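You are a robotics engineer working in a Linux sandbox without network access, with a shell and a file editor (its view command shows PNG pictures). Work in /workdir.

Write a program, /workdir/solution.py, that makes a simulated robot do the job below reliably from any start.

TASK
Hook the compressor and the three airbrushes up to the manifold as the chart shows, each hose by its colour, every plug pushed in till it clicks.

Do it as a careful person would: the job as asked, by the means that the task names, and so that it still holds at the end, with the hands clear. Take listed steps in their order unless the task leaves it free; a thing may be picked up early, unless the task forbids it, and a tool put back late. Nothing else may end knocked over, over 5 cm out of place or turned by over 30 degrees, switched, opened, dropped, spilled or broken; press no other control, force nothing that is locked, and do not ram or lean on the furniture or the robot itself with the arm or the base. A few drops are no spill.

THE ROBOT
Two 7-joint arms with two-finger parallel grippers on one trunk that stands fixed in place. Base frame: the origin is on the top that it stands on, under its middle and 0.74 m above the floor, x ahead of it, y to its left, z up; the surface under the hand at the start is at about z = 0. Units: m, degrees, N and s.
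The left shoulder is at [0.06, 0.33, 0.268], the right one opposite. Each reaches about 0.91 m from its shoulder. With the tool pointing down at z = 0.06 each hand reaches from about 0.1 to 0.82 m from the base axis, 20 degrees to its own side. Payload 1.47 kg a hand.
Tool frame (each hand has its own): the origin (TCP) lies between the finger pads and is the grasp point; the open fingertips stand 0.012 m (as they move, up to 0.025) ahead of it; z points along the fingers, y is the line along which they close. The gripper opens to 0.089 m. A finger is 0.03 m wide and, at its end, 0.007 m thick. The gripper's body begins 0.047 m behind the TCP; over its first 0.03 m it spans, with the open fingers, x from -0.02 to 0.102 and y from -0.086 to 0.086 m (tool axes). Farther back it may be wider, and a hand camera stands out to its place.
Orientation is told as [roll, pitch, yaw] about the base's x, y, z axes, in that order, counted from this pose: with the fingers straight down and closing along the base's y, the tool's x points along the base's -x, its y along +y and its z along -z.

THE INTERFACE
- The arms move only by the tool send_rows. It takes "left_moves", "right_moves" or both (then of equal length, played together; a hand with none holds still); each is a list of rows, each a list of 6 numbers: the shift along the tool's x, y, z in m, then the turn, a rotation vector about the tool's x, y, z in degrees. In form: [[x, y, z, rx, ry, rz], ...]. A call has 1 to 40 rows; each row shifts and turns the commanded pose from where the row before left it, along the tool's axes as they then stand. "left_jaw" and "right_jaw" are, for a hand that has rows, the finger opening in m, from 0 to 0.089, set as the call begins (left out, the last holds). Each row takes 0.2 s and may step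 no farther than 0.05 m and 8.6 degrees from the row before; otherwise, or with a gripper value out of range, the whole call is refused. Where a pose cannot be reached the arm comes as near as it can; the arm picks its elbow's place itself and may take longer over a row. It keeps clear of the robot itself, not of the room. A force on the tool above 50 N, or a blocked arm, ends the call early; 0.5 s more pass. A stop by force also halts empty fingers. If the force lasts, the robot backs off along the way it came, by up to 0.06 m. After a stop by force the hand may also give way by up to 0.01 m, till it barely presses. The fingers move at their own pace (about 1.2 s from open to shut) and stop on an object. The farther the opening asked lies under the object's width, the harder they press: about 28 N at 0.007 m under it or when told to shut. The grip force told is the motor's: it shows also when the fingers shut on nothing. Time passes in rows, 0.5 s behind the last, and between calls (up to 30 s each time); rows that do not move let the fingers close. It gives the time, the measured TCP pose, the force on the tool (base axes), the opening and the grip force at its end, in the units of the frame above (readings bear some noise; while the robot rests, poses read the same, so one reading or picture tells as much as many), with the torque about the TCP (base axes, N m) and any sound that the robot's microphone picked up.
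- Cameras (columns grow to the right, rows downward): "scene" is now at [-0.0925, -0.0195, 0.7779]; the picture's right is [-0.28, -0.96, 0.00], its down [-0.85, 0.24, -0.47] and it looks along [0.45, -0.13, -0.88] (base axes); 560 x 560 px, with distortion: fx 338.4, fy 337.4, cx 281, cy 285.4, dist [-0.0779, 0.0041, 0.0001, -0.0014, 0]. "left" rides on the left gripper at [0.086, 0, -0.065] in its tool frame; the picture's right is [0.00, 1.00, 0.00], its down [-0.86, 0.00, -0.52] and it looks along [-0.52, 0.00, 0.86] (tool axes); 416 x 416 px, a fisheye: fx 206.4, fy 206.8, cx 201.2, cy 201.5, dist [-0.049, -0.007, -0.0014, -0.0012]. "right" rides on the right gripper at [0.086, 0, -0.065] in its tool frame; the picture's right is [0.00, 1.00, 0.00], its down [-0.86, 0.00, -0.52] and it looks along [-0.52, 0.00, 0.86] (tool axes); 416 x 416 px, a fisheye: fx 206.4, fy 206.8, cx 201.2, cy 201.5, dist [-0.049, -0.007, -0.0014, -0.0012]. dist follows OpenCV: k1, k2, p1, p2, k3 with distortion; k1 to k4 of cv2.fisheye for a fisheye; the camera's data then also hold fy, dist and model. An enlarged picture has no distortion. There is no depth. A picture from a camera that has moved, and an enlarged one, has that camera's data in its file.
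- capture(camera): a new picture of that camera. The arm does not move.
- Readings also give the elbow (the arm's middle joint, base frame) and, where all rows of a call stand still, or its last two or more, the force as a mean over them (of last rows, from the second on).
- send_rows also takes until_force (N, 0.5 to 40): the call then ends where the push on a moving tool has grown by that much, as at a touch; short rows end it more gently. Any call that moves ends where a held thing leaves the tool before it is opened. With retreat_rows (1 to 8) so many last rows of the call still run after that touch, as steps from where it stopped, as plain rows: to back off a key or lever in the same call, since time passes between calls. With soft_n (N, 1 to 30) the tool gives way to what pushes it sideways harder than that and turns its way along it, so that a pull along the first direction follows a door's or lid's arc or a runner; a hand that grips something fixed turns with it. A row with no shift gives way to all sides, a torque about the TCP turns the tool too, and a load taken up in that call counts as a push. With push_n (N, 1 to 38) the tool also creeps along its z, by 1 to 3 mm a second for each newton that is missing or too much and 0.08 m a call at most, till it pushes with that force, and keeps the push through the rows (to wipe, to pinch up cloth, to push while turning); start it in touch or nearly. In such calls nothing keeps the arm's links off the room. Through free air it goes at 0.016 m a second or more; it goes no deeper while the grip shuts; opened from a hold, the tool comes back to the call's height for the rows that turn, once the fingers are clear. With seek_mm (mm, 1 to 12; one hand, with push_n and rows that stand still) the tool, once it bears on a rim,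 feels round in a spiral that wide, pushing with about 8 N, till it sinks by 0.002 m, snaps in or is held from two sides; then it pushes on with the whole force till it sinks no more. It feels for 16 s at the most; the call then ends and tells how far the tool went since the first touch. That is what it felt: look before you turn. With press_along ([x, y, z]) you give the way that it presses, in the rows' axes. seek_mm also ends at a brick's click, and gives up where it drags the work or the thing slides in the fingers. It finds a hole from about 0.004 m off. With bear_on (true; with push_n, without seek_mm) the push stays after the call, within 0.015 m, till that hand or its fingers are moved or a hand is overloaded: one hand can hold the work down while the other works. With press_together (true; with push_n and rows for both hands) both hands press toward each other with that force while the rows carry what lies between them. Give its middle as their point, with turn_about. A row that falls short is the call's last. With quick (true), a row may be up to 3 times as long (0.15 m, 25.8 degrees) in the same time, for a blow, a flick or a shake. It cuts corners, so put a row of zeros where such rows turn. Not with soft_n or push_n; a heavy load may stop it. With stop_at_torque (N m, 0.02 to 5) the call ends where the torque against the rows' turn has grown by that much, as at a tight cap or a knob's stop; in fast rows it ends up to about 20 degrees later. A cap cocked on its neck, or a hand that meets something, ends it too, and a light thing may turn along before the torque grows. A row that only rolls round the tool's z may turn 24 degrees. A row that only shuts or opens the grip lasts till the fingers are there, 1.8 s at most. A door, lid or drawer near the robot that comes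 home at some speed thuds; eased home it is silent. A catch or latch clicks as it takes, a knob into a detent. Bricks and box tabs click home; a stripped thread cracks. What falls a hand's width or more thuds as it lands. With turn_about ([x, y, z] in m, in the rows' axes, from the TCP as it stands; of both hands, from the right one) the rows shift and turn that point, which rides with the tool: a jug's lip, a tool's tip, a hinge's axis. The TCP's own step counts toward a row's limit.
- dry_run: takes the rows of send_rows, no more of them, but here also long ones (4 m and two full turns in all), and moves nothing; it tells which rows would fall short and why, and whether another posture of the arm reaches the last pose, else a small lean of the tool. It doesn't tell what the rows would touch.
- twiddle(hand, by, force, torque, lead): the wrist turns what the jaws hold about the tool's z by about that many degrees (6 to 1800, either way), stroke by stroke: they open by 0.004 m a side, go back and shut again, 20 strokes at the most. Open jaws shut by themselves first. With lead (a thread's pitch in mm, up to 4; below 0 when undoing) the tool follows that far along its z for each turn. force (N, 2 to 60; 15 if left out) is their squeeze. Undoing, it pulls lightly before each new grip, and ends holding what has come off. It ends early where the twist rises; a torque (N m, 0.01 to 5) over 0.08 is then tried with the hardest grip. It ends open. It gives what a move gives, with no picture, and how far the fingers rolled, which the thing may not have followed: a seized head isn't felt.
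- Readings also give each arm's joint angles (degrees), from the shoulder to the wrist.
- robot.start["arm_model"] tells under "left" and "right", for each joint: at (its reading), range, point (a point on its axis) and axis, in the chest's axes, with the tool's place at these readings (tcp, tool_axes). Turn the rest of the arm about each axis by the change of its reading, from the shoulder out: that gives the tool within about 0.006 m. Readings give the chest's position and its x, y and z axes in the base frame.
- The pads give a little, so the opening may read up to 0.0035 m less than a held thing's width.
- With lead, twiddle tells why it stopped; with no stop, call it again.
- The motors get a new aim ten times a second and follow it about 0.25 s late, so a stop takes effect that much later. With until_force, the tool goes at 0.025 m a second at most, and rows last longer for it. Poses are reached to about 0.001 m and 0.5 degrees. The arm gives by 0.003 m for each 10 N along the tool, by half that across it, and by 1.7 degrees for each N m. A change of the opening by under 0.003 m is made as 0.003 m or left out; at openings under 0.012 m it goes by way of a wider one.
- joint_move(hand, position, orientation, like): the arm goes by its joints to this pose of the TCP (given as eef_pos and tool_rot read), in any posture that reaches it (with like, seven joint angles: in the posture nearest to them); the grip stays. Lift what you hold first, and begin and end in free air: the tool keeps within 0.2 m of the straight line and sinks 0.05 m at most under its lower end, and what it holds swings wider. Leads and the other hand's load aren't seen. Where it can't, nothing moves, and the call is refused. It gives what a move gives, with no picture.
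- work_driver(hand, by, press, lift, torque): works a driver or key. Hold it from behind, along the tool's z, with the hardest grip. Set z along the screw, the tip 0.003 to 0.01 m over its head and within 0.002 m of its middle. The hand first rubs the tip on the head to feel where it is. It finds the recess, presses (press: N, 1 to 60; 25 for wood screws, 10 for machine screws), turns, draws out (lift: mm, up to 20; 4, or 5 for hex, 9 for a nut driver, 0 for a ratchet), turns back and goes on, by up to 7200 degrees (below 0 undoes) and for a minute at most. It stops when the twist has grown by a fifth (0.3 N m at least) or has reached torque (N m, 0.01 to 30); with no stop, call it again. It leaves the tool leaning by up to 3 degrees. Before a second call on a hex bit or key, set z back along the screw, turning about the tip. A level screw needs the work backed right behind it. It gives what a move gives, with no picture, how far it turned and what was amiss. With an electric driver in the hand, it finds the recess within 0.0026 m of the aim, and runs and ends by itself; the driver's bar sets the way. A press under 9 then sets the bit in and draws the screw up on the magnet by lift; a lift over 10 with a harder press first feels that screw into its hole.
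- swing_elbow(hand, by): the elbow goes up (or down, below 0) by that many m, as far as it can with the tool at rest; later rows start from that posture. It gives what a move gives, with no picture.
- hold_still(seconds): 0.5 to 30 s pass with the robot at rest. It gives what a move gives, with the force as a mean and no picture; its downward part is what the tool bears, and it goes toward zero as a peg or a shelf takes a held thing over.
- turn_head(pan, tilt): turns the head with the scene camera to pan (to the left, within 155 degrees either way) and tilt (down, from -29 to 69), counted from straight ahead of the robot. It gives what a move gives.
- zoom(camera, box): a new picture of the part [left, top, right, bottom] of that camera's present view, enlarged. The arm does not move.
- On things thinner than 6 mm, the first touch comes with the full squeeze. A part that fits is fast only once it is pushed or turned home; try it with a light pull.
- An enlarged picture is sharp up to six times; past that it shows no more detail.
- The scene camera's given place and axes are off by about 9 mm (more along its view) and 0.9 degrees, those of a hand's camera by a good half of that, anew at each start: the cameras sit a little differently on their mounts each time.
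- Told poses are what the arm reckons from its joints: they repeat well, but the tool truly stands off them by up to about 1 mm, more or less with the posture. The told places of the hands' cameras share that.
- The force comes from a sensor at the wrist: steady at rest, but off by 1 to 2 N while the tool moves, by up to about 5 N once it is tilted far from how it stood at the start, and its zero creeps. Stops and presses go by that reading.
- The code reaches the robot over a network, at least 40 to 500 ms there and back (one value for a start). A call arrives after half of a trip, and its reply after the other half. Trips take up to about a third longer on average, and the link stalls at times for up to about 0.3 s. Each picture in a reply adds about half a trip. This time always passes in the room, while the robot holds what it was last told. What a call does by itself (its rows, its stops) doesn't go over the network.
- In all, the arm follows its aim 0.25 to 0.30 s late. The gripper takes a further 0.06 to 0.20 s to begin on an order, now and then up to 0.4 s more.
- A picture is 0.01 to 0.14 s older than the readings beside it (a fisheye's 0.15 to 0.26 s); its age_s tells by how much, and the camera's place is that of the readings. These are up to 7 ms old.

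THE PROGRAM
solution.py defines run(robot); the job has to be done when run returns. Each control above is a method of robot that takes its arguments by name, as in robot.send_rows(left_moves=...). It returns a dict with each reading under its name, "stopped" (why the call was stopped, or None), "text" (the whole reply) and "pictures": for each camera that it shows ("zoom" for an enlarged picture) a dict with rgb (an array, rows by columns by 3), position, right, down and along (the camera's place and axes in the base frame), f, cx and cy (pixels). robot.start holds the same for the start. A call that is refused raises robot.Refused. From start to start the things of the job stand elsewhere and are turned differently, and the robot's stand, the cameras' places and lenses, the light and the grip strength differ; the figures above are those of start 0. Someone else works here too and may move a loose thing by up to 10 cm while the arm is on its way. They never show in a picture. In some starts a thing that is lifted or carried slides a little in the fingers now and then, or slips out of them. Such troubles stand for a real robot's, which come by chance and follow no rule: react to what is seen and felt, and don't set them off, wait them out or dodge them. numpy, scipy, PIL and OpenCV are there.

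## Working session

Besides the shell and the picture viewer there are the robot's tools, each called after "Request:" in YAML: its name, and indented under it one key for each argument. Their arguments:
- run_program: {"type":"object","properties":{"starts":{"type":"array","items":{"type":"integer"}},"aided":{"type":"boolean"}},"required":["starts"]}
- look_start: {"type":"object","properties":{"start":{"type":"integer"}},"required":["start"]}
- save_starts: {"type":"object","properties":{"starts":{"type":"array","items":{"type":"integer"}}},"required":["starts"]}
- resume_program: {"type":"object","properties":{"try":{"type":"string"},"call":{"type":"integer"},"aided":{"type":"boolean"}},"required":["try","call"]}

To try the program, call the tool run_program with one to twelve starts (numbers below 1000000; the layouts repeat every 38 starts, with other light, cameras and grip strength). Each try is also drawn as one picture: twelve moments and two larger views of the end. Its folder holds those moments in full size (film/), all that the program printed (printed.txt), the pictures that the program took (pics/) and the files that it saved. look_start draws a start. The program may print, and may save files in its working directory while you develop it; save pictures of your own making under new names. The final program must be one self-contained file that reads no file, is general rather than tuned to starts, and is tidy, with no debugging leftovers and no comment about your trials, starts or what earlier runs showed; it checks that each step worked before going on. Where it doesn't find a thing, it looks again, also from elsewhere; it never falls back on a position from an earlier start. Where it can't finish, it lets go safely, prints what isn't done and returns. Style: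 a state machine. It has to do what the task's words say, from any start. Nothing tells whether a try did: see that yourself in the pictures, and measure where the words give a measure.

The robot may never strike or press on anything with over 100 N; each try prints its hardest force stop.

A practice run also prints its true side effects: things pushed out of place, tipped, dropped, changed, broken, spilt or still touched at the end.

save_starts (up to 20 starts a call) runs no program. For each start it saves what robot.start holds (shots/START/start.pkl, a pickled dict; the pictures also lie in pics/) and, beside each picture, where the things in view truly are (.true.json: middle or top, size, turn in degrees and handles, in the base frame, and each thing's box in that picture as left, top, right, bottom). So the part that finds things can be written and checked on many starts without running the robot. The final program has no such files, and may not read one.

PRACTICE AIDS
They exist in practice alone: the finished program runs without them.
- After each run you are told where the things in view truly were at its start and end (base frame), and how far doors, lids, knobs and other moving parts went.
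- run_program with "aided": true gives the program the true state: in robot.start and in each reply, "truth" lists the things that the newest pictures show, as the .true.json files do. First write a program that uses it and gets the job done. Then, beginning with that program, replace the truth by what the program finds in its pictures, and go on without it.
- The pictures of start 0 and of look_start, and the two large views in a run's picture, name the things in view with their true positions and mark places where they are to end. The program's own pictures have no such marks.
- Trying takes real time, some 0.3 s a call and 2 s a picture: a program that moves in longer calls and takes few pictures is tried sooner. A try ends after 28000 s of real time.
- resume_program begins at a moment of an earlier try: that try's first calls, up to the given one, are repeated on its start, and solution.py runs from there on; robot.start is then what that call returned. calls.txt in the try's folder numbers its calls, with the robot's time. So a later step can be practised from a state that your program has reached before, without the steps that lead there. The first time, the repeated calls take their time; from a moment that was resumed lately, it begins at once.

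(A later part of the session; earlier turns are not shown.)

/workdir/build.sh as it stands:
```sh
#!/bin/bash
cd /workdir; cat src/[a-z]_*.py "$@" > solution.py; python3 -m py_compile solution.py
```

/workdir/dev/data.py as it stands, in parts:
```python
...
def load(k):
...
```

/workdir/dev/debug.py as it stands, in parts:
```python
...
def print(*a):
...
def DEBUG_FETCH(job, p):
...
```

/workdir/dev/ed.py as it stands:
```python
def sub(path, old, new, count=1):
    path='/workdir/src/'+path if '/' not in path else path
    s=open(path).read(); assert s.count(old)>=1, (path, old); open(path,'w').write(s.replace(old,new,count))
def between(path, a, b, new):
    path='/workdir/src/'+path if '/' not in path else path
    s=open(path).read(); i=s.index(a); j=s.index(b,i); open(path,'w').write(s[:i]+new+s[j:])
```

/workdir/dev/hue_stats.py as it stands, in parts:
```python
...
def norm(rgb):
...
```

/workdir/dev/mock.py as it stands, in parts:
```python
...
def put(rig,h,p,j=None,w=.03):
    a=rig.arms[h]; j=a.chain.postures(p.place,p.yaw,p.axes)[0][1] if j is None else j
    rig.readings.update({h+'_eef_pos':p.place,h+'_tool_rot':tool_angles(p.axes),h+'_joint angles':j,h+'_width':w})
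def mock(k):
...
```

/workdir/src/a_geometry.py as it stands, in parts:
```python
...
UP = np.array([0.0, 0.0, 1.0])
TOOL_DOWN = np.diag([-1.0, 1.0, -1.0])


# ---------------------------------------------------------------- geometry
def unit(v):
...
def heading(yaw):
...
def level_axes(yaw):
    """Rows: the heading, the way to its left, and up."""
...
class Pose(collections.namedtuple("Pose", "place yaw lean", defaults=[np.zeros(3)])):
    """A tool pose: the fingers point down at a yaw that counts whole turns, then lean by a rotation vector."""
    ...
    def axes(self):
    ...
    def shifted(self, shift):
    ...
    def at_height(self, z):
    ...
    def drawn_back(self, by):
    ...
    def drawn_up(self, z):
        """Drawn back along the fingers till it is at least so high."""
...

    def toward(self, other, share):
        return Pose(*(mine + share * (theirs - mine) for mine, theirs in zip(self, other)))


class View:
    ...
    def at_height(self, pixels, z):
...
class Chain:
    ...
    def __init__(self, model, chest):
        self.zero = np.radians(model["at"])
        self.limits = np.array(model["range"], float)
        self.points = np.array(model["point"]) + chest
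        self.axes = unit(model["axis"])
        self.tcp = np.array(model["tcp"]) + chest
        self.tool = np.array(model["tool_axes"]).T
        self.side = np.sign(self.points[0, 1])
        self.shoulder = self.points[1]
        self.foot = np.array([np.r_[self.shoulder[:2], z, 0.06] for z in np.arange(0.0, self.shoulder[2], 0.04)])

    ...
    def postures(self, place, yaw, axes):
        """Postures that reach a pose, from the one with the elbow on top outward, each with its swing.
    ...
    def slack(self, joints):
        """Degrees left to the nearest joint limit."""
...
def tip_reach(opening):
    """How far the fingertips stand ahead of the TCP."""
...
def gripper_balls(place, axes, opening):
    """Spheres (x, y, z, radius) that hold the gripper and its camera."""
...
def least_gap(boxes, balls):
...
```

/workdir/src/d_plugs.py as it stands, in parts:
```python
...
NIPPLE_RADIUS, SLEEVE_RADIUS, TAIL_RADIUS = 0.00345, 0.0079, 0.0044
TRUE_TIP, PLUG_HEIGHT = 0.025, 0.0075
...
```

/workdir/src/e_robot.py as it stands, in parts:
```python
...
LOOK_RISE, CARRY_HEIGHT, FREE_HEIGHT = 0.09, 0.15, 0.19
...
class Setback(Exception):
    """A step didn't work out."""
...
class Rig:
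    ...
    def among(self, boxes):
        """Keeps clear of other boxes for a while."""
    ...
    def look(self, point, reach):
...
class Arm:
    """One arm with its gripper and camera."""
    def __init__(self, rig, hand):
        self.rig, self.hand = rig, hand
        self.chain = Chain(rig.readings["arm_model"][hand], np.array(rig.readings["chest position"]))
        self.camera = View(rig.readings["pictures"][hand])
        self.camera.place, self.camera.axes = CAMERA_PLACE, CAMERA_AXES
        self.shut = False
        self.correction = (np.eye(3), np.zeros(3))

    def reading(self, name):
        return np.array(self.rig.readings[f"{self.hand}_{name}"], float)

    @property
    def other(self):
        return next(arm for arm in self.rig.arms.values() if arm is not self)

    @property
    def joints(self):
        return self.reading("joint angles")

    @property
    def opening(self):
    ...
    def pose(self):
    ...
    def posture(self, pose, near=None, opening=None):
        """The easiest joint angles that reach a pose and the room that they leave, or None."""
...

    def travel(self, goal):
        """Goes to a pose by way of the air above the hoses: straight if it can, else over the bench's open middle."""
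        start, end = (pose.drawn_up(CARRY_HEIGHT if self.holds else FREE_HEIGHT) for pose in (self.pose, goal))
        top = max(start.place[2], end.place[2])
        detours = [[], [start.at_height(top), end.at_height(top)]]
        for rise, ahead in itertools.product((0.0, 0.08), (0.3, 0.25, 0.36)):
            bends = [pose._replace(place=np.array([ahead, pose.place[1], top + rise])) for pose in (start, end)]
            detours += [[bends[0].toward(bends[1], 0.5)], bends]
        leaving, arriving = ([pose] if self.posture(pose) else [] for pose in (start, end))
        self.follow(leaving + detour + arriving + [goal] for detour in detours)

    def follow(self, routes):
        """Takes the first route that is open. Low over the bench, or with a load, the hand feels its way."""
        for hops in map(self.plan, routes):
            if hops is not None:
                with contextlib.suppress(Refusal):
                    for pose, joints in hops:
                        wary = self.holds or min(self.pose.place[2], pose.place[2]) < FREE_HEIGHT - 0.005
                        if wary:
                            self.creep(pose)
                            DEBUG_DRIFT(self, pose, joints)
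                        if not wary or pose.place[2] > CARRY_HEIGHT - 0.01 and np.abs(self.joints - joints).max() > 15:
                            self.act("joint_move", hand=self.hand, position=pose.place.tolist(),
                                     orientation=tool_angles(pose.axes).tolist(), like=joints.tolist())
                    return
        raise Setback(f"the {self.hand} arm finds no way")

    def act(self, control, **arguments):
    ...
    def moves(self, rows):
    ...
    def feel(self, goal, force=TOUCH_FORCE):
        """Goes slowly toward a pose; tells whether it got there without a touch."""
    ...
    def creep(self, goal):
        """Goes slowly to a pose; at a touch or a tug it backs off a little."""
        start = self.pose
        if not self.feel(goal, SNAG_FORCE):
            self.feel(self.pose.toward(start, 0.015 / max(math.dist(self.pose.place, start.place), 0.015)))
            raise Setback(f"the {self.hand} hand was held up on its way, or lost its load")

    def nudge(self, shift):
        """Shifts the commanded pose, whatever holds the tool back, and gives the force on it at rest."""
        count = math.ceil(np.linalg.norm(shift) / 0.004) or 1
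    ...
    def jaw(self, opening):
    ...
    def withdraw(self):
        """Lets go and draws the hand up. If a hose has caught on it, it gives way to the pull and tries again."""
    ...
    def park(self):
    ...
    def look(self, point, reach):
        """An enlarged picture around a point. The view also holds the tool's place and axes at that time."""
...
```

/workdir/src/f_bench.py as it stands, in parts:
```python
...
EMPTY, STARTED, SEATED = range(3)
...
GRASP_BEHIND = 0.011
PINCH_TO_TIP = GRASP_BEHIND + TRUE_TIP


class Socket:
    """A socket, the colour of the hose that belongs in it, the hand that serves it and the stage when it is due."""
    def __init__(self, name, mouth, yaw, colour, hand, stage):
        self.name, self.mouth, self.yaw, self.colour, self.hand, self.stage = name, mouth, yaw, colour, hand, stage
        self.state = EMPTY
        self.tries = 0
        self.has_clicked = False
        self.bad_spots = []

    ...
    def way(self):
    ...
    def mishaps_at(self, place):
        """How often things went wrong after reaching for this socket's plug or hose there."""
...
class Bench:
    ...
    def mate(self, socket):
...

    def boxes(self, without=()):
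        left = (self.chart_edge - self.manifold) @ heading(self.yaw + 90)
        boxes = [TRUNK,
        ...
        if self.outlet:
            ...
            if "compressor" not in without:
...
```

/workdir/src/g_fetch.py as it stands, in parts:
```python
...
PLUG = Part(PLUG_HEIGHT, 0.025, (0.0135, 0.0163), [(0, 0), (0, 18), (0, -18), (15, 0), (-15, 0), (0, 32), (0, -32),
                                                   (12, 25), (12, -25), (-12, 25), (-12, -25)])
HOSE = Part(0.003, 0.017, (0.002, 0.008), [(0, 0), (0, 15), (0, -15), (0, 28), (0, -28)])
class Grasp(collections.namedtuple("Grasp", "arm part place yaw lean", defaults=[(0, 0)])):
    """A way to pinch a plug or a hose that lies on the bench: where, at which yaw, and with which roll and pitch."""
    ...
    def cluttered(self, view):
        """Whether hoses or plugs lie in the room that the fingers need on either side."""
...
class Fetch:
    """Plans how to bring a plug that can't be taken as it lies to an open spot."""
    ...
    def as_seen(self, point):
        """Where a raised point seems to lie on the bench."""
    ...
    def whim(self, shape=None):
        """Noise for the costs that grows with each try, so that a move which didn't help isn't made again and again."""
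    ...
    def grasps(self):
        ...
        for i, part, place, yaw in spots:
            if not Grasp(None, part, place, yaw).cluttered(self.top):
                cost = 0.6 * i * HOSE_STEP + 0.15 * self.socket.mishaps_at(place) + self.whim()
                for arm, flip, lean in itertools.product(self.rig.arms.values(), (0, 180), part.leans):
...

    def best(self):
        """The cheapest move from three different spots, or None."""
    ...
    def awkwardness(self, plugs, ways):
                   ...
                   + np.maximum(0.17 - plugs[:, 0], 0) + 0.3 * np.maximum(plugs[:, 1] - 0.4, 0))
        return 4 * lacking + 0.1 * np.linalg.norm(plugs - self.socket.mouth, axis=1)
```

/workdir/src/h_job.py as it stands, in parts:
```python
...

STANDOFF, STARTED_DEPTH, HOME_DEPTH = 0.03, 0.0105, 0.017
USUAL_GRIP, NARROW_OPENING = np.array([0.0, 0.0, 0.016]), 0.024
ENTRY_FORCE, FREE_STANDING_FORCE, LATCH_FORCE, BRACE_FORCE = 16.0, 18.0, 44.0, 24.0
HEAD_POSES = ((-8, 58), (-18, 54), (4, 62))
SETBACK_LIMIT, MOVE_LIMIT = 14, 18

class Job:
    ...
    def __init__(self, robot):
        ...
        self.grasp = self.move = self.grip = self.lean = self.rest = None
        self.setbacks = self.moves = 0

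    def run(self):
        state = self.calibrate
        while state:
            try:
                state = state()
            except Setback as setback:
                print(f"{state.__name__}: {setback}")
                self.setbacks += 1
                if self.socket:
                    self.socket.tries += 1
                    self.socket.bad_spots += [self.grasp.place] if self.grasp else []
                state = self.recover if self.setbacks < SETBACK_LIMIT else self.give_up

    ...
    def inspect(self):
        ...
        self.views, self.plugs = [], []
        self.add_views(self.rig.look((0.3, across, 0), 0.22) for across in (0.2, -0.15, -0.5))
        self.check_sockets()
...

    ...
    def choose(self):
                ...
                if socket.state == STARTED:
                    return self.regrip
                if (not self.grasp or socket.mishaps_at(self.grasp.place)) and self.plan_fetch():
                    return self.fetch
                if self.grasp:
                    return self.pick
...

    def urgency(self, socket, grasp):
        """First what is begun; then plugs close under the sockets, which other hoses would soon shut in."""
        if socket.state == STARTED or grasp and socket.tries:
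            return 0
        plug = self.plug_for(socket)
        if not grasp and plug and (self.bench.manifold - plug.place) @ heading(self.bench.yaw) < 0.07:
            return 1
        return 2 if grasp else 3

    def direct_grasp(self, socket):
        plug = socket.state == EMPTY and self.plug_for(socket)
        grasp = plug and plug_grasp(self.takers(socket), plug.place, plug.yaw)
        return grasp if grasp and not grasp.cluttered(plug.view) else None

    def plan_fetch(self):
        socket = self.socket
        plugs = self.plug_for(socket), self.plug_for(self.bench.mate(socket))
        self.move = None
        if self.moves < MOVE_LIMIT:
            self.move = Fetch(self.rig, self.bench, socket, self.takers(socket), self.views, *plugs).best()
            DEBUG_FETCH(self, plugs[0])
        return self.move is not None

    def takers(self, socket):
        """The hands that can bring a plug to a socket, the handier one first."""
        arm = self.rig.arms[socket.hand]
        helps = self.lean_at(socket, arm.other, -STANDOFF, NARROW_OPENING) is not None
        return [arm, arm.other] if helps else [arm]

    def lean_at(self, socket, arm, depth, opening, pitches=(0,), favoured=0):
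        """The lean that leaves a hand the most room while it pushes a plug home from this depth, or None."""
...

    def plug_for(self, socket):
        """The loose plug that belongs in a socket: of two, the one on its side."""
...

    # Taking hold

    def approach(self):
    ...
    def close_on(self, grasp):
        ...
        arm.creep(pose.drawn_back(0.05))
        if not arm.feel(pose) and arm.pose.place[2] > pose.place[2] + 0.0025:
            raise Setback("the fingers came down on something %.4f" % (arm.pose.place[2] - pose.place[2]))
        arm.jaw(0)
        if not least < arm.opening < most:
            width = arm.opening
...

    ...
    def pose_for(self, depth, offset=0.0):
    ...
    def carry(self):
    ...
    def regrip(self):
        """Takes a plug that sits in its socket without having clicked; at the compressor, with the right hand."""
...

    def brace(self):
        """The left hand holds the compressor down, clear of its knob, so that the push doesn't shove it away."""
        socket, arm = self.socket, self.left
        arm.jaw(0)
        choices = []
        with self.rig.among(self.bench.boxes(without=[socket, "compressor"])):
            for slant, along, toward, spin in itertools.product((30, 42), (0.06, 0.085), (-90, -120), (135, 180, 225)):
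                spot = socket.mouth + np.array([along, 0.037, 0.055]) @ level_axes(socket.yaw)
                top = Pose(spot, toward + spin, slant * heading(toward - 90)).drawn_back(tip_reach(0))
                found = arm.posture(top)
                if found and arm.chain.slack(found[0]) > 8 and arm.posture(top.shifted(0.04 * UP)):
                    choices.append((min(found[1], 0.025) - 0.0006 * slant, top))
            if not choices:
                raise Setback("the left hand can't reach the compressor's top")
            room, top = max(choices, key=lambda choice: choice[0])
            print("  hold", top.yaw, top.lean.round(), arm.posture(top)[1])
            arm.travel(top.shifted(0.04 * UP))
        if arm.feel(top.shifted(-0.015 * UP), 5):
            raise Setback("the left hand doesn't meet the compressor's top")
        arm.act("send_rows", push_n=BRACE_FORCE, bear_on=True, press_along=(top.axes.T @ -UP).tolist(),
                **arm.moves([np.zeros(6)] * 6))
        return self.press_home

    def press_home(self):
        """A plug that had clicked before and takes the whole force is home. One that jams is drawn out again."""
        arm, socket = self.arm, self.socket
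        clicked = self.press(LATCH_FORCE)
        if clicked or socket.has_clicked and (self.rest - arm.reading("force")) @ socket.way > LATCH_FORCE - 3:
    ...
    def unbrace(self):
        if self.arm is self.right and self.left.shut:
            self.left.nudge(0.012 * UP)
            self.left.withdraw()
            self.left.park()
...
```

View /workdir/v/a.png

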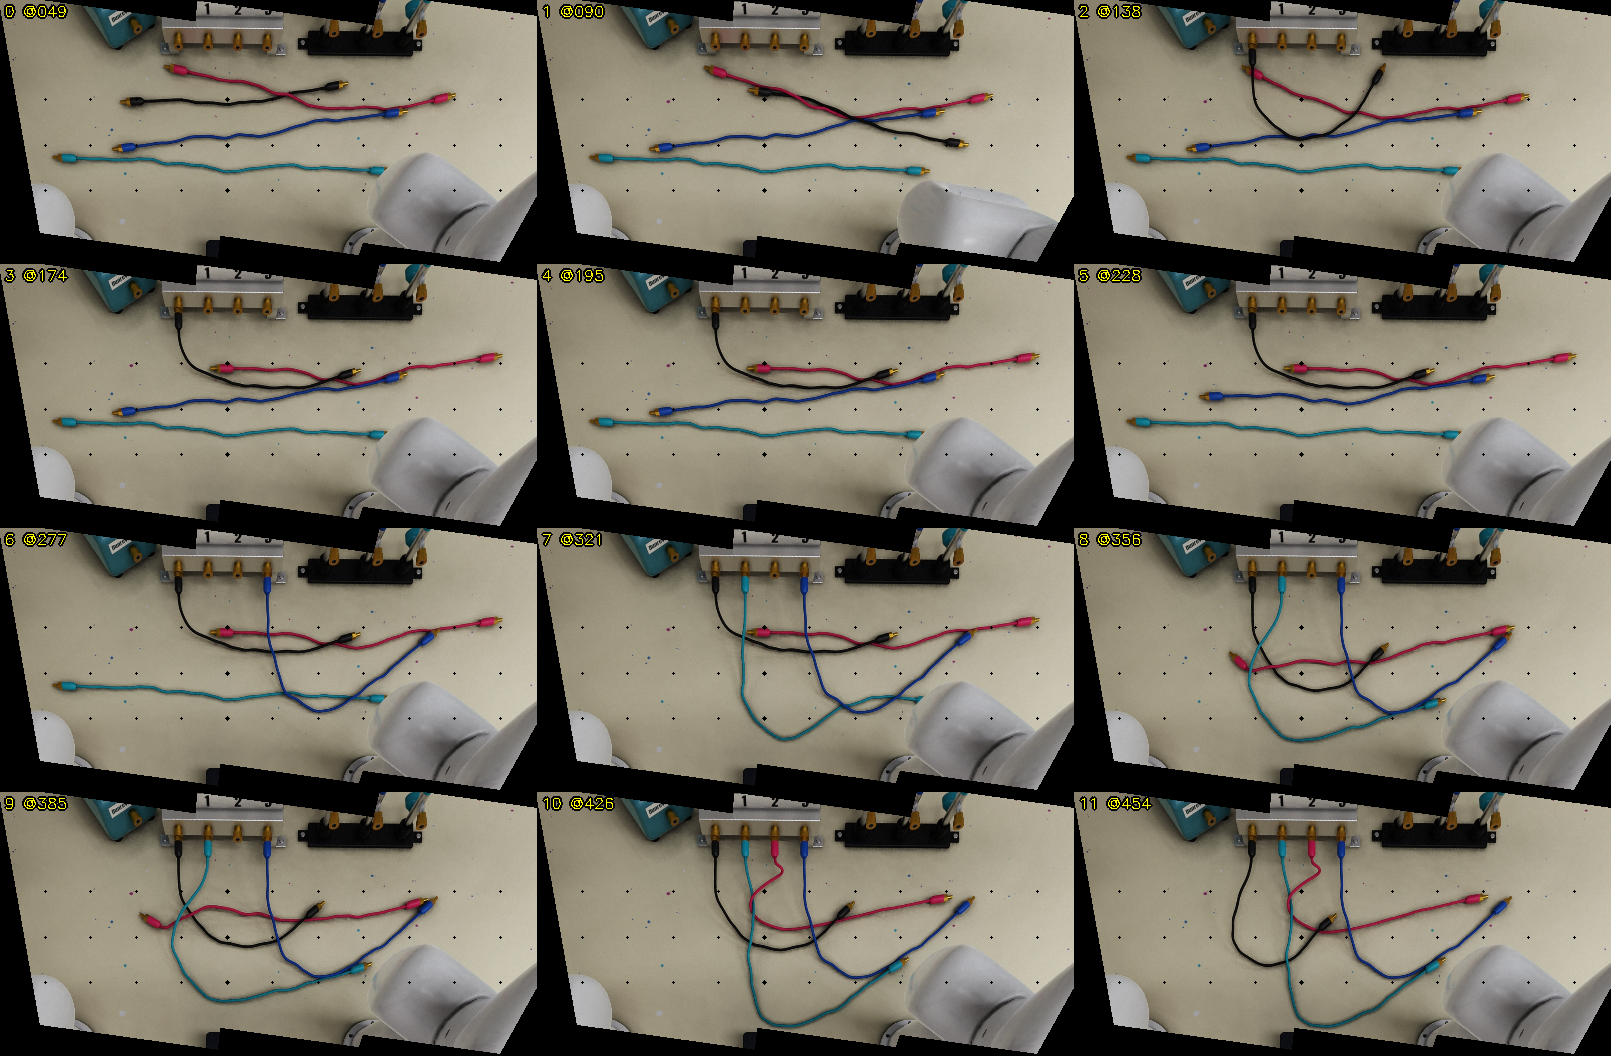

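```bash
cd /workdir && cat > dev/t_room.py <<'EOF'
exec(open('dev/mock.py').read())
def one(k):
    job=mock(k); b=job.bench; rig=job.rig
    for s in b.fixed[:1]: s.state=SEATED
    so=b.outlet; out=[]
    for shift in (0,1):
        if shift:
            piv=so.mouth+.14*so.way; so.yaw-=9; so.mouth=piv-.14*so.way
        rig.boxes=b.boxes()
        res=[]
        with rig.among(b.boxes(without=[so])):
            for arm,depth,op in ((job.left,-STANDOFF,.0163),(job.right,STARTED_DEPTH,.03)):
                r=[]
                for roll in (15,0,-8,-15,-22):
                    lean=np.array([roll,0,0])@level_axes(so.yaw)
                    ps=[so.pose_for(at,USUAL_GRIP,lean) for at in (depth,HOME_DEPTH)]
                    r.append(round(1000*min(least_gap(rig.boxes,gripper_balls(p.place,p.axes,op)) for p in ps)))
                res.append(r)
        out.append(res)
    return '%d %s'%(k,out)
for t in Pool(2).map(one,range(20)): print(t)
EOF
python3 dev/t_room.py
```

```text
0 [[[-8, 15, 23, 23, 22], [-8, 14, 23, 23, 22]], [[14, 23, 23, 23, 22], [14, 23, 23, 23, 22]]]
1 [[[23, 23, 23, 23, 22], [23, 23, 23, 23, 22]], [[23, 23, 23, 23, 22], [23, 23, 23, 23, 22]]]
2 [[[23, 23, 23, 23, 22], [23, 23, 23, 23, 22]], [[23, 23, 23, 23, 22], [23, 23, 23, 23, 22]]]
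3 [[[-7, 3, 11, 14, 14], [-15, -5, 4, 12, 15]], [[4, 23, 23, 23, 22], [3, 21, 23, 23, 22]]]
4 [[[23, 23, 23, 23, 22], [23, 23, 23, 23, 22]], [[23, 23, 23, 23, 22], [23, 23, 23, 23, 22]]]
5 [[[23, 23, 23, 23, 22], [23, 23, 23, 23, 22]], [[23, 23, 23, 23, 22], [23, 23, 23, 23, 22]]]
6 [[[13, 23, 23, 23, 22], [12, 23, 23, 23, 22]], [[23, 23, 23, 23, 22], [23, 23, 23, 23, 22]]]
7 [[[-2, 9, 16, 22, 22], [0, 23, 23, 23, 22]], [[14, 23, 23, 23, 22], [22, 23, 23, 23, 22]]]
8 [[[23, 23, 23, 23, 22], [23, 23, 23, 23, 22]], [[23, 23, 23, 23, 22], [23, 23, 23, 23, 22]]]
9 [[[-7, 5, 14, 21, 22], [-10, -1, 8, 16, 20]], [[10, 23, 23, 23, 22], [10, 23, 23, 23, 22]]]
10 [[[23, 23, 23, 23, 22], [23, 23, 23, 23, 22]], [[23, 23, 23, 23, 22], [23, 23, 23, 23, 22]]]
11 [[[5, 23, 23, 23, 22], [3, 19, 23, 23, 22]], [[23, 23, 23, 23, 22], [23, 23, 23, 23, 22]]]
12 [[[-11, -2, 2, 1, 1], [-11, -5, 1, 7, 11]], [[1, 19, 23, 23, 22], [-1, 10, 19, 23, 22]]]
13 [[[-13, -6, -2, 3, 6], [-15, -12, -7, -3, -1]], [[-3, 9, 17, 23, 22], [-11, 1, 10, 19, 22]]]
14 [[[23, 23, 23, 23, 22], [23, 23, 23, 23, 22]], [[23, 23, 23, 23, 22], [23, 23, 23, 23, 22]]]
15 [[[0, 21, 23, 23, 22], [10, 23, 23, 23, 22]], [[23, 23, 23, 23, 22], [23, 23, 23, 23, 22]]]
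16 [[[23, 23, 23, 23, 22], [23, 23, 23, 23, 22]], [[23, 23, 23, 23, 22], [23, 23, 23, 23, 22]]]
17 [[[21, 23, 23, 23, 22], [21, 23, 23, 23, 22]], [[23, 23, 23, 23, 22], [23, 23, 23, 23, 22]]]
18 [[[23, 23, 23, 23, 22], [23, 23, 23, 23, 22]], [[23, 23, 23, 23, 22], [23, 23, 23, 23, 22]]]
19 [[[-3, 7, 14, 14, 13], [-12, -1, 8, 13, 14]], [[7, 23, 23, 23, 22], [7, 23, 23, 23, 22]]]
```

```bash
cd /workdir && cp -r src old/src_v3 && cat > dev/e1.py <<'EOF'
exec(open('dev/ed.py').read())
# elbow limit
sub('a_geometry.py','''        self.limits = np.array(model["range"], float)
''','''        self.limits = np.array(model["range"], float)
        self.limits[3, 1] = min(self.limits[3, 1], ELBOW_FOLD)
''')
sub('a_geometry.py','''TOOL_DOWN = np.diag([-1.0, 1.0, -1.0])
''','''TOOL_DOWN = np.diag([-1.0, 1.0, -1.0])
ELBOW_FOLD = 174.0
''')
# travel: come down along the fingers from as high as the arm can
between('e_robot.py','    def travel(self, goal):','    def follow(','''    def travel(self, goal):
        """Goes to a pose by way of the air above the hoses: straight if it can, else over the bench's open middle."""
        height = CARRY_HEIGHT if self.holds else FREE_HEIGHT
        start, end = self.pose.drawn_up(height), goal.drawn_up(height)
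        top = max(start.place[2], end.place[2])
        detours = [[], [start.at_height(top), end.at_height(top)]]
        for rise, ahead in itertools.product((0.0, 0.08), (0.3, 0.25, 0.36)):
            bends = [pose._replace(place=np.array([ahead, pose.place[1], top + rise])) for pose in (start, end)]
            detours += [[bends[0].toward(bends[1], 0.5)], bends]
        leaving, arriving = (self.highest_over(pose, height) for pose in (self.pose, goal))
        self.follow([leaving, *detour, arriving, goal] for detour in detours)

    def highest_over(self, pose, height):
        """The pose drawn back along the fingers to this height, or as near to it as the arm gets with ease."""
        for over in (pose.drawn_up(z) for z in np.arange(height, pose.place[2], -0.02)):
            found = self.posture(over)
            if found and self.chain.slack(found[0]) > 8:
                return over
        return pose

''')
sub('e_robot.py','''            raise Setback(f"the {self.hand} hand was held up on its way, or lost its load")
''','''            raise Setback(f"the {self.hand} hand was held up on its way, or lost its load")
        if math.dist(self.pose.place, goal.place) > 0.008:
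            raise Setback(f"the {self.hand} arm falls short")
''')
sub('h_job.py','''        if not arm.feel(pose) and arm.pose.place[2] > pose.place[2] + 0.0025:
            raise Setback("the fingers came down on something %.4f" % (arm.pose.place[2] - pose.place[2]))
''','''        arm.feel(pose)
        if arm.pose.place[2] > pose.place[2] + 0.0025:
            raise Setback("the fingers don't get down to the bench %.4f" % (arm.pose.place[2] - pose.place[2]))
''')
EOF
python3 dev/e1.py && python3 - <<'EOF'
import pickle
s=pickle.load(open('/workdir/shots/0/start.pkl','rb'))
print(s['arm_model']['right']['range'])
EOF
cat > dev/kin.py <<'EOF'
exec(open('dev/mock.py').read())
LOG=[]
def _goto(self,pose,near=None):
    near=self.joints if near is None else near
    c=[j for _,j in self.chain.postures(pose.place,pose.yaw,pose.axes) if self.chain.slack(j)>0]
    if not c: LOG.append('UNREACHED %s'%pose.place); return
    put(self.rig,self.hand,pose,min(c,key=lambda j:np.abs(j-near).max()),self.opening)
def _feel(self,goal,force=8): 
    _goto(self,goal); LOG.append('%s>%s'%(self.hand[0],goal.place.round(2))); return force!=5
def _act(self,control,**a):
    if control=='joint_move':
        self.rig.readings.update({self.hand+'_eef_pos':a['position'],self.hand+'_tool_rot':a['orientation'],self.hand+'_joint angles':a['like']}); LOG.append('%s=%s'%(self.hand[0],np.round(a['position'],2)))
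def _jaw(self,o): self.shut=o==0; self.rig.readings[self.hand+'_width']=o or getattr(self,'thing',1e-4)
Arm.feel=_feel; Arm.act=_act; Arm.jaw=_jaw; Arm.nudge=lambda self,s: np.zeros(3)
DEBUG_DRIFT=lambda *a: None
def layout(job,seed):
    r=np.random.default_rng(seed); b=job.bench; IN=b.fixed[0].mouth
    yaw=r.uniform(-36,36); c=IN+[r.uniform(.07,min(.2,.66-IN[0])),r.uniform(.092,.195),0]
    b.outlet.mouth=c-.095*heading(yaw); b.outlet.yaw=yaw; job.rig.boxes=b.boxes()
EOF
```

```text
[[-175.0, 175.0], [-116.0, 118.0], [-175.0, 175.0], [-3.0, 181.0], [-175.0, 175.0], [-95.0, 178.0], [-175.0, 175.0]]
```

```bash
cd /workdir && cat > dev/e2.py <<'EOF'
exec(open('dev/ed.py').read())
between('e_robot.py','    def highest_over(','    def follow(','''    def highest_over(self, pose, height):
        """The pose drawn back along the fingers to this height, or as near to it as the arm gets."""
        overs = (pose.drawn_up(z) for z in np.arange(height, pose.place[2], -0.02))
        return next((over for over in overs if self.posture(over) and self.posture(over.drawn_back(0.01))), pose)

''')
sub('a_geometry.py','''    def toward(self''','''    def drawn_aside(self, by):
        """Drawn back on the level, the way that the hand leans."""
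        return self.shifted(-by * unit(self.axes[:, 2] * [1, 1, 0]))

    def toward(self''')
between('f_bench.py','        self.tries = 0','    @property\n    def turn','''        self.setbacks = self.moves = 0
        self.has_clicked = False
        self.bad_spots = []

    @property
    def tries(self):
        return self.setbacks + self.moves

''')
sub('h_job.py','self.socket.tries += 1\n                    self.socket.bad','self.socket.setbacks += 1\n                    self.socket.bad')
sub('h_job.py','''        self.socket.tries += 1
        return self.inspect
''','''        self.socket.moves += 1
        return self.inspect
''')
sub('h_job.py','''        self.setbacks = self.moves = 0
''','''        self.setbacks = self.moves = self.shoves = 0
        self.chance = np.random.default_rng(0)
''')
sub('h_job.py','''                    return self.regrip
''','''                    return self.regrip
                if socket is self.bench.outlet and self.shoves < SHOVE_LIMIT and self.bench.is_cramped():
                    return self.make_room
''')
sub('h_job.py','SETBACK_LIMIT, MOVE_LIMIT = 14, 18','SETBACK_LIMIT, MOVE_LIMIT, SHOVE_LIMIT = 14, 18, 2')
between('h_job.py','    def urgency(','    def direct_grasp','''    def urgency(self, socket, grasp):
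        """First what is begun; then the plugs that other hoses would soon shut in, from right to left."""
        if socket.state == STARTED or grasp and socket.tries:
            return 0
        plug = self.plug_for(socket)
        if plug:
            ahead, across, _ = level_axes(self.bench.yaw) @ (plug.place - self.bench.manifold)
            if socket.hand == "left" and across < 0.1 or not grasp and ahead > -0.07:
                return 1 + across
        return 2 if grasp else 3

''')
between('h_job.py','    def plan_fetch(','    def takers','''    def plan_fetch(self):
        """Follows the hose from the wanted plug or, where that doesn't help, from its other end."""
        socket = self.socket
        plug, mate_plug = self.plug_for(socket), self.plug_for(self.bench.mate(socket))
        starts = [plug, None] if plug and socket.mishaps_at(plug.place) < 3 else [None]
        for start in starts if self.moves < MOVE_LIMIT else []:
            self.move = Fetch(self.rig, self.bench, socket, self.takers(socket), self.views, start, mate_plug).best()
            DEBUG_FETCH(self, start)
            if self.move:
                return True
        return False

''')
between('h_job.py','    def lean_at(','    def plug_for','''    def whim(self, socket):
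        """Noise for a choice at a socket where things keep going wrong, so that the hand tries another way."""
        return self.chance.normal(0, 0.002 * np.clip(socket.setbacks - 1, 0, 2))

    def lean_at(self, socket, arm, depth, opening, pitches=(0,), favoured=0):
        """The lean that leaves a hand the most room while it pushes a plug home from this depth, or None."""
        choices = []
        with self.rig.among(self.bench.boxes(without=[socket])):
            for roll, pitch in itertools.product((0, 8, -8, 15, -15, 22, -22), pitches):
                lean = np.array([roll, pitch, 0]) @ level_axes(socket.yaw)
                first, last = (socket.pose_for(at, USUAL_GRIP, lean) for at in (depth, HOME_DEPTH))
                found = [arm.posture(pose, opening=opening) for pose in (first, last, first.drawn_back(0.06))]
                if all(found) and all(arm.chain.slack(joints) > 8 for joints, _ in found):
                    room = min(0.015, *(room for _, room in found))
                    choices.append((room - 0.0002 * abs(roll - favoured) + 0.0001 * pitch + self.whim(socket), lean))
                    if choices[-1][0] >= 0.015:
                        break
        return max(choices, key=lambda choice: choice[0])[1] if choices else None

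''')
sub('h_job.py','''    # Taking hold
''','''    def make_room(self):
        """Eases the compressor's front a finger's width away from the manifold, by its socket."""
        socket, arm, self.grasp = self.socket, self.left, None
        self.shoves += 1
        arm.jaw(0.036)
        with self.rig.among(self.bench.boxes(without=[socket, "compressor"])):
            astride = socket.pose_for(PINCH_TO_TIP - 0.002, USUAL_GRIP, -8 * socket.way)
            arm.travel(astride)
        arm.feel(astride.shifted(0.032 * heading(socket.yaw + 90)), 25)
        arm.nudge(0.005 * heading(socket.yaw - 90))
        arm.withdraw()
        return self.inspect

    # Taking hold
''')
between('h_job.py','    def brace(','    def press_home','''    def brace(self):
        """The left hand holds the compressor down, clear of its knob, so that the push doesn't shove it away."""
        socket, arm = self.socket, self.left
        arm.jaw(0)
        choices = []
        with self.rig.among(self.bench.boxes(without=[socket, "compressor"])):
            for slant, along, toward, spin in itertools.product((30, 42), (0.06, 0.085), (-90, -120), (135, 180, 225)):
                spot = socket.mouth + np.array([along, 0.037, 0.055]) @ level_axes(socket.yaw)
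                top = Pose(spot, toward + spin, slant * heading(toward - 90)).drawn_back(tip_reach(0))
                hover = top.shifted(0.04 * UP)
                found = [arm.posture(pose) for pose in (top, hover, hover.drawn_aside(0.1))]
                if all(found) and arm.chain.slack(found[0][0]) > 8:
                    room = min(0.025, *(room for _, room in found))
                    choices.append((room - 0.0006 * slant + self.whim(socket), top, hover))
            if not choices:
                raise Setback("the left hand can't reach the compressor's top")
            _, top, hover = max(choices, key=lambda choice: choice[0])
            print("  hold", top.yaw, top.lean.round(), arm.posture(top)[1])
            arm.travel(hover.drawn_aside(0.1))
            arm.follow([[hover]])
        if arm.feel(top.shifted(-0.015 * UP), 5):
            raise Setback("the left hand doesn't meet the compressor's top")
        arm.act("send_rows", push_n=BRACE_FORCE, bear_on=True, press_along=(top.axes.T @ -UP).tolist(),
                **arm.moves([np.zeros(6)] * 6))
        return self.press_home

''')
sub('h_job.py','''            self.left.nudge(0.012 * UP)
''','''            self.left.nudge(0.02 * UP)
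            self.left.feel(self.left.pose.drawn_aside(0.1).shifted(0.02 * UP))
''')
sub('f_bench.py','''    def boxes(self''','''    def is_cramped(self):
        """Whether the manifold stands in the way of fingers that bring a plug to the compressor."""
        poses = [self.outlet.pose_for(at, USUAL_GRIP, -8 * self.outlet.way) for at in (-STANDOFF, HOME_DEPTH)]
        balls = np.concatenate([gripper_balls(pose.place, pose.axes, 2 * SLEEVE_RADIUS) for pose in poses])
        return least_gap(self.boxes(without=[self.outlet]), balls) < 0.008

    def boxes(self''')
sub('h_job.py','''STANDOFF, STARTED_DEPTH, HOME_DEPTH = 0.03, 0.0105, 0.017
USUAL_GRIP, NARROW_OPENING = np.array([0.0, 0.0, 0.016]), 0.024
''','''NARROW_OPENING = 0.024
''')
sub('f_bench.py','''PINCH_TO_TIP = GRASP_BEHIND + TRUE_TIP
''','''PINCH_TO_TIP = GRASP_BEHIND + TRUE_TIP
USUAL_GRIP = np.array([0.0, 0.0, 0.016])
STANDOFF, STARTED_DEPTH, HOME_DEPTH = 0.03, 0.0105, 0.017
''')
# fetch: no grasps where the hose hangs from its socket; don't drag plugs far from their sockets
sub('g_fetch.py','''            if not Grasp(None, part, place, yaw).cluttered(self.top):
''','''            hangs = self.mate.state != EMPTY and part is HOSE and math.dist(place, self.as_seen(self.seat)) < 0.17
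            if not hangs and not Grasp(None, part, place, yaw).cluttered(self.top):
''')
sub('g_fetch.py','''        return 4 * lacking + 0.1 * np.linalg.norm(plugs - self.socket.mouth, axis=1)''','''        from_socket = np.linalg.norm(plugs - self.socket.mouth, axis=1)
        return 4 * lacking + 0.1 * from_socket + np.maximum(from_socket - 0.37, 0)''')
EOF
python3 dev/e2.py && ./build.sh dev/debug.py && cat > dev/t_comp.py <<'EOF'
exec(open('dev/kin.py').read())
def one(a):
    k,seed=a
    job=mock(k); b=job.bench; rig=job.rig; so=job.socket=b.outlet
    if seed: layout(job,seed)
    for s in b.fixed: s.state=SEATED
    out='%d/%d rel%s y%.0f '%(k,seed,((so.mouth-b.fixed[0].mouth)[:2]*1000).round(),so.yaw)
    msgs=[]; globals()['print']=lambda *x: msgs.append(' '.join(map(str,x))[:40])
    try:
        rig.boxes=b.boxes()
        for _ in range(2):
            if b.is_cramped():
                out+='SHOVE '; job.make_room(); job.left.park()
                piv=so.mouth+.14*so.way; so.yaw-=9; so.mouth=piv-.14*so.way; rig.boxes=b.boxes()
        job.arm=job.left; job.lean=job.lean_at(so,job.left,-STANDOFF,PLUG.widths[1]); job.grip=USUAL_GRIP
        if job.lean is None: raise Setback('no lean')
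        job.left.thing=.015; job.left.jaw(0); job.carry(); job.left.feel(job.pose_for(.01)); job.left.withdraw(); job.left.thing=1e-4; job.left.park()
        so.state=STARTED; rig.boxes=b.boxes(); job.right.thing=.015; job.relax=lambda:None
        LOG.clear(); job.regrip(); job.brace(); job.unbrace(); job.right.withdraw(); job.right.park()
        out+='ok'
    except Setback as e: out+='FAIL %s'%e
    return out+' '+' | '.join(msgs)+(' UNREACHED' if any('UNRE' in l for l in LOG) else '')
jobs=[(k,0) for k in range(20)] if len(sys.argv)<2 else [(k%20,k+1) for k in range(int(sys.argv[1]))]
for t in Pool(2).map(one,jobs): _p(t)
EOF
time python3 dev/t_comp.py
```

```text
0/0 rel[101.  95.] y0 ok   regrip [0. 0. 0.] 0.03 0.0141803206009 |   hold 90 [-30.  -0.  -0.] 0.03058740724
1/0 rel[ 11. 128.] y5 ok   regrip [15.  1.  0.] 0.03 0.0295000000 |   hold 90 [-30.  -0.  -0.] 0.02742115367
2/0 rel[ 94. 132.] y2 ok   regrip [15.  1.  0.] 0.03 0.0192791240 |   hold 90 [-30.  -0.  -0.] 0.02859953661
3/0 rel[49. 88.] y36 ok   regrip [-18. -13.   0.] 0.03 0.0154679 |   hold 105 [-26.  15.  -0.] 0.0241539465
4/0 rel[ 32. 144.] y32 ok   regrip [13.  8.  0.] 0.03 0.0295 |   hold 45 [-30.  -0.  -0.] 0.03566662132
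5/0 rel[-10. 156.] y-26 ok   regrip [13. -7.  0.] 0.03 0.0294999999 |   hold 135 [-30.  -0.  -0.] 0.0250203847
6/0 rel[ 55. 118.] y10 ok   regrip [8. 1. 0.] 0.03 0.0229159640627 |   hold 135 [-30.  -0.  -0.] 0.0342581007
7/0 rel[ 95. 121.] y35 ok   regrip [0. 0. 0.] 0.03 0.0265332214099 |   hold 135 [-30.  -0.  -0.] 0.0360133434 UNREACHED
8/0 rel[ 49. 151.] y-29 ok   regrip [13. -7.  0.] 0.03 0.0294999999 |   hold 60 [-26.  15.  -0.] 0.02912314322
9/0 rel[44. 81.] y14 ok   regrip [-15.  -4.   0.] 0.03 0.0170516 |   hold 60 [-26.  15.  -0.] 0.01990687398 UNREACHED
10/0 rel[ 27. 148.] y10 ok   regrip [15.  3.  0.] 0.03 0.0294999999 |   hold 90 [-30.  -0.  -0.] 0.02583633852
11/0 rel[ 56. 109.] y20 ok   regrip [0. 0. 0.] 0.03 0.0187784986329 |   hold 135 [-30.  -0.  -0.] 0.0279733610
12/0 rel[67. 84.] y35 SHOVE ok   regrip [-7. -4.  0.] 0.03 0.0185110678 |   hold 105 [-26.  15.  -0.] 0.0283364081
13/0 rel[63. 64.] y18 SHOVE FAIL the left arm finds no way 
14/0 rel[ 16. 136.] y-13 ok   regrip [15. -3.  0.] 0.03 0.0295000000 |   hold 90 [-30.  -0.  -0.] 0.03526084741
15/0 rel[ 71. 120.] y29 ok   regrip [7. 4. 0.] 0.03 0.0206020324154 |   hold 135 [-30.  -0.  -0.] 0.0408997812
16/0 rel[-23. 153.] y1 ok   regrip [15.  0.  0.] 0.03 0.0294999999 |   hold 90 [-30.  -0.  -0.] 0.02919289839
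17/0 rel[ 84. 123.] y-4 ok   regrip [15. -1.  0.] 0.03 0.0212549599 |   hold 90 [-30.  -0.  -0.] 0.03111591804
18/0 rel[ 38. 140.] y-26 ok   regrip [13. -7.  0.] 0.03 0.0294999999 |   hold 135 [-30.  -0.  -0.] 0.0250203847
19/0 rel[33. 82.] y34 ok   regrip [-12.  -8.   0.] 0.03 0.0134293 |   hold 105 [-26.  15.  -0.] 0.0252745836
real	0m36.925s
user	1m4.529s
sys	0m0.653s
```

```bash
cd /workdir && cat > dev/e3.py <<'EOF'
exec(open('dev/ed.py').read())
between('h_job.py','    def make_room(','    # Taking hold','''    def make_room(self):
        """Eases the compressor's front a finger's width away from the manifold, by its socket."""
        socket, arm, self.grasp = self.socket, self.left, None
        self.shoves += 1
        arm.jaw(0.034)
        with self.rig.among(self.bench.boxes(without=[socket, "compressor"])):
            poses = [socket.pose_for(PINCH_TO_TIP, USUAL_GRIP, roll * socket.way) for roll in (-8, -22, -35)]
            astride = max(poses, key=lambda pose: min(0.01, (arm.posture(pose) or (0, 0))[1]))
            arm.travel(astride)
        arm.feel(astride.shifted(0.032 * heading(socket.yaw + 90)), 25)
        arm.nudge(0.005 * heading(socket.yaw - 90))
        arm.withdraw()
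        return self.inspect

''')
EOF
python3 dev/e3.py && ./build.sh dev/debug.py && python3 dev/t_comp.py | grep -E "SHOVE|FAIL" ; python3 dev/t_comp.py 120 | grep -E "SHOVE|FAIL" | cut -c1-150
```

```text
12/0 rel[67. 84.] y35 SHOVE ok   regrip [-7. -4.  0.] 0.03 0.0185110678 |   hold 105 [-26.  15.  -0.] 0.0283364081
13/0 rel[63. 64.] y18 SHOVE ok   regrip [-13. -12.   0.] 0.03 0.0196175 |   hold 60 [-26.  15.  -0.] 0.03003327014
16/37 rel[54. 75.] y15 SHOVE ok   regrip [0. 0. 0.] 0.03 0.0148304708751 |   hold 105 [-26.  15.  -0.] 0.0360911595
0/41 rel[90. 54.] y33 SHOVE SHOVE ok   regrip [-15.  -4.   0.] 0.03 0.0213465 |   hold 60 [-26.  15.  -0.] 0.01965577610
10/51 rel[25. 68.] y32 SHOVE ok   regrip [7. 3. 0.] 0.03 0.0174804636520 |   hold 135 [-30.  -0.  -0.] 0.0413240493
14/55 rel[83. 76.] y24 SHOVE ok   regrip [-8. -2.  0.] 0.03 0.0161010151 |   hold 105 [-26.  15.  -0.] 0.0273259797 UNREACHED
3/64 rel[50. 49.] y32 SHOVE FAIL the left arm finds no way 
5/66 rel[68. 51.] y31 SHOVE SHOVE ok   regrip [ -6. -11.   0.] 0.03 0.0179140 |   hold 90 [-30.  -0.  -0.] 0.03811731785
1/82 rel[91. 59.] y36 SHOVE SHOVE ok   regrip [-8. -2.  0.] 0.03 0.0161067787 |   hold 105 [-26.  15.  -0.] 0.0287094120 UNREACHED
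12/93 rel[63. 85.] y35 SHOVE ok   regrip [-7. -4.  0.] 0.03 0.0211021994 |   hold 105 [-26.  15.  -0.] 0.0283466060
17/98 rel[100.  49.] y32 SHOVE FAIL the left arm finds no way 
3/104 rel[63. 75.] y24 SHOVE ok   regrip [-8. -2.  0.] 0.03 0.0192128939 |   hold 105 [-26.  15.  -0.] 0.0277879679
5/106 rel[-3. 51.] y35 SHOVE ok   regrip [7. 3. 0.] 0.03 0.0149814868514 |   hold 135 [-30.  -0.  -0.] 0.0424380728
7/108 rel[57. 63.] y26 SHOVE ok   regrip [-14.  -4.   0.] 0.03 0.0165400 |   hold 105 [-26.  15.  -0.] 0.0189843207 UNREACHED
12/113 rel[  8. 156.] y-31 FAIL no lean 
17/118 rel[110.  72.] y31 SHOVE SHOVE ok   regrip [10. -8.  0.] 0.03 0.0150399169 |   hold 90 [-30.  -0.  -0.] 0.04194307440
```

```bash
cd /workdir && cat > dev/t_x.py <<'EOF'
exec(open('dev/kin.py').read())
job=mock(12); b=job.bench; rig=job.rig; so=b.outlet; layout(job,113); print(so.mouth,so.yaw)
for k in range(20):
    P=load(k); print(k,np.round(P['B'][:2],3),np.round(P['C']['centre'][:2],3),np.round(np.array(P['C']['centre'][:2])-P['B'][:2],3))
a=job.left
with rig.among(b.boxes(without=[so])):
  for roll in (0,15,-15,22,-22):
    lean=np.array([roll,0,0])@level_axes(so.yaw)
    for at in (-.03,.017):
        p=so.pose_for(at,USUAL_GRIP,lean)
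        ps=a.chain.postures(p.place,p.yaw,p.axes)
        sw,j=max(ps,key=lambda x:a.chain.slack(x[1]))
        print(roll,at,sw,j.round(),round(a.chain.slack(j)),round(a.room(a.chain.balls(j),a.other.balls()),3),len(ps))
EOF
python3 dev/t_x.py
```

```text
[0.38 0.29 0.06] -30.918376347799796
0 [ 0.47 -0.35] [0.62 0.13] [0.15 0.48]
1 [ 0.52 -0.3 ] [0.58 0.22] [0.06 0.53]
2 [ 0.47 -0.41] [0.61 0.12] [0.15 0.53]
3 [ 0.52 -0.3 ] [0.6  0.23] [0.08 0.53]
4 [ 0.52 -0.26] [0.59 0.33] [0.07 0.58]
5 [ 0.52 -0.26] [0.55 0.25] [0.03 0.5 ]
6 [ 0.52 -0.35] [0.62 0.17] [0.11 0.52]
7 [ 0.52 -0.3 ] [0.65 0.26] [0.13 0.56]
8 [ 0.52 -0.3 ] [0.61 0.19] [0.09 0.49]
9 [ 0.52 -0.3 ] [0.61 0.19] [0.09 0.49]
10 [ 0.52 -0.3 ] [0.6  0.25] [0.08 0.55]
11 [ 0.52 -0.35] [0.62 0.18] [0.1  0.53]
12 [ 0.42 -0.26] [0.52 0.27] [0.1  0.53]
13 [ 0.52 -0.3 ] [0.63 0.18] [0.11 0.48]
14 [ 0.52 -0.3 ] [0.58 0.2 ] [0.07 0.51]
15 [ 0.52 -0.3 ] [0.63 0.25] [0.11 0.56]
16 [ 0.52 -0.3 ] [0.55 0.24] [0.03 0.55]
17 [ 0.47 -0.26] [0.6  0.25] [0.14 0.51]
18 [ 0.52 -0.41] [0.6  0.08] [0.08 0.49]
19 [ 0.52 -0.3 ] [0.59 0.22] [0.07 0.53]
0 -0.03 50 [  69.  -70.  -76.  162.  -70.   75. -160.] 12 -0.005 11
0 0.017 50 [  82.  -65.  -80.  154.  -70.   72. -155.] 20 -0.004 11
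15 -0.03 30 [  68.  -52.  -65.  168.  -73.   65. -149.] 6 0.023 10
15 0.017 30 [  85.  -50.  -74.  159.  -74.   67. -144.] 15 0.026 10
-15 -0.03 60 [  68.  -74.  -82.  155.  -61.   76. -171.] 4 -0.005 12
-15 0.017 60 [  80.  -70.  -85.  149.  -61.   72. -167.] 8 -0.009 11
22 -0.03 20 [  65.  -42.  -57.  170.  -72.   59. -143.] 4 0.056 9
22 0.017 20 [  84.  -38.  -70.  160.  -73.   61. -139.] 14 0.061 9
-22 -0.03 60 [  68.  -71.  -85.  152.  -54.   73. -178.] -3 -0.003 11
-22 0.017 60 [  80.  -69.  -88.  146.  -53.   70. -174.] 1 -0.008 11
```

```bash
cd /workdir && cat > dev/e4.py <<'EOF'
exec(open('dev/ed.py').read())
sub('h_job.py','''        helps = self.lean_at(socket, arm.other, -STANDOFF, NARROW_OPENING) is not None
        return [arm, arm.other] if helps else [arm]
''','''        able = [one for one in (arm, arm.other) if self.lean_at(socket, one, -STANDOFF, NARROW_OPENING) is not None]
        return able or [arm]
''')
sub('h_job.py','self.rig.look((0.3, across, 0), 0.22)','self.rig.look((0.275, across, 0), 0.24)')
EOF
python3 dev/e4.py && ./build.sh dev/debug.py && grep -n "fit" runs/018_start12/log.txt | cut -c1-220; cat dev/t_aim.py
```

```text
3:    fit -5.3 -0.1 4.2 | -0.1 2.2 s0.73 loose -5.7 0.1 2.6 | 0.1 -3.7 s0.53 hole -3.9 0.9 l0.73 lean [0. 0. 0.] right TRUE -3.3 0.0 1.7 t5
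32:    fit -4.8 -0.4 -0.1 | -0.7 0.5 s0.67 loose -2.7 -0.4 -2.1 | -0.9 2.2 s0.83 hole -2.7 -0.9 l0.72 lean [0. 0. 0.] left TRUE -4.8 0.2 -0.5 t0
39:    fit -4.4 -0.2 -0.1 | -0.1 2.3 s0.87 loose -3.0 -0.1 -1.4 | -0.1 3.5 s0.90 hole -3.0 -0.5 l0.72 lean [0. 0. 0.] left TRUE -4.9 0.6 -0.1 t1
44:    fit -11.0 -1.3 -0.0 | 7.1 -0.2 s0.23 loose -6.9 -0.0 -3.5 | 7.3 0.7 s0.27 hole -3.5 0.1 l0.77 lean [0. 0. 0.] left TRUE -5.5 0.6 4.5 t-20
47:    fit -2.7 0.4 -0.1 | 1.7 -9.2 s0.50 loose -0.4 0.5 -1.9 | 1.6 -7.0 s0.47 hole -3.3 0.3 l0.77 lean [0. 0. 0.] left TRUE -6.0 -0.2 2.1 t-13
48:    fit -10.0 0.0 5.1 | 7.5 -7.5 s0.33 loose -6.9 1.1 3.5 | 2.7 -5.7 s0.47 hole -0.4 -0.1 l0.76 lean [-0. -9.  0.] left TRUE -3.5 -0.0 2.5 t-5
49:    fit 5.7 -2.3 0.0 | 6.0 0.2 s0.40 loose 7.2 -3.6 -0.4 | 5.5 1.0 s0.40 hole -0.7 0.1 l0.79 lean [ -0. -17.   0.] left TRUE 6.6 1.4 -1.9 t3
71:    fit -3.7 0.2 -0.1 | 0.9 0.0 s0.73 loose -3.0 0.2 -0.7 | 0.8 0.4 s0.77 hole -2.3 0.8 l0.74 lean [0. 0. 0.] right TRUE -4.0 -0.5 -0.5 t1
75:    fit -3.8 0.1 -0.1 | 0.9 -0.7 s0.70 loose -1.9 0.2 -1.9 | 1.1 0.4 s0.90 hole -1.7 0.1 l0.74 lean [0. 0. 0.] right TRUE -3.9 -0.5 -0.4 t0
import sys; sys.path.insert(0,'dev'); from data import *; from util import *
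program(globals()); np.set_printoptions(precision=1,suppress=True,linewidth=200)
rows=[]
for f in sorted(glob.glob('runs/016*/aim*.pkl')):
    d=pickle.load(open(f,'rb')); v=View.__new__(View); v.__dict__=d['view']; g=d['guess']; s=d['socket']; A=level_axes(s['yaw'])
    if not d['truth']: continue
    t=min(d['truth'],key=lambda t:np.linalg.norm(t['centre']-g[:3]))
    outline=functools.partial(plug_outline,v,s['colour'],held=True)
    shifts=grid(span(.012,.001),span(.002,.001),[0.])@A; res=[]
    for p in (0,-8,-16,8):
        g2=g.copy(); g2[4]=math.radians(p)
        r,sh=fit_outline(v,outline,g2,[.01,.01,.01,.1,.1],shifts,.0012); res.append((sh,r))
    sh,r=max(res,key=lambda x:x[0]); pit=np.degrees([x[1][4] for x in res])
    rows.append([*(A@(r[:3]-t['centre'])*1000),np.degrees(r[4]),t['tilt']-90,sh])
    if abs(t['tilt']-90)>3.5 or abs(np.degrees(r[4]))>3.5: print(f[9:],round(t['tilt']-90),pit,[round(x[0],2) for x in res],np.array(rows[-1][:3]))
R=np.array(rows); print(R.mean(0),R.std(0))
```

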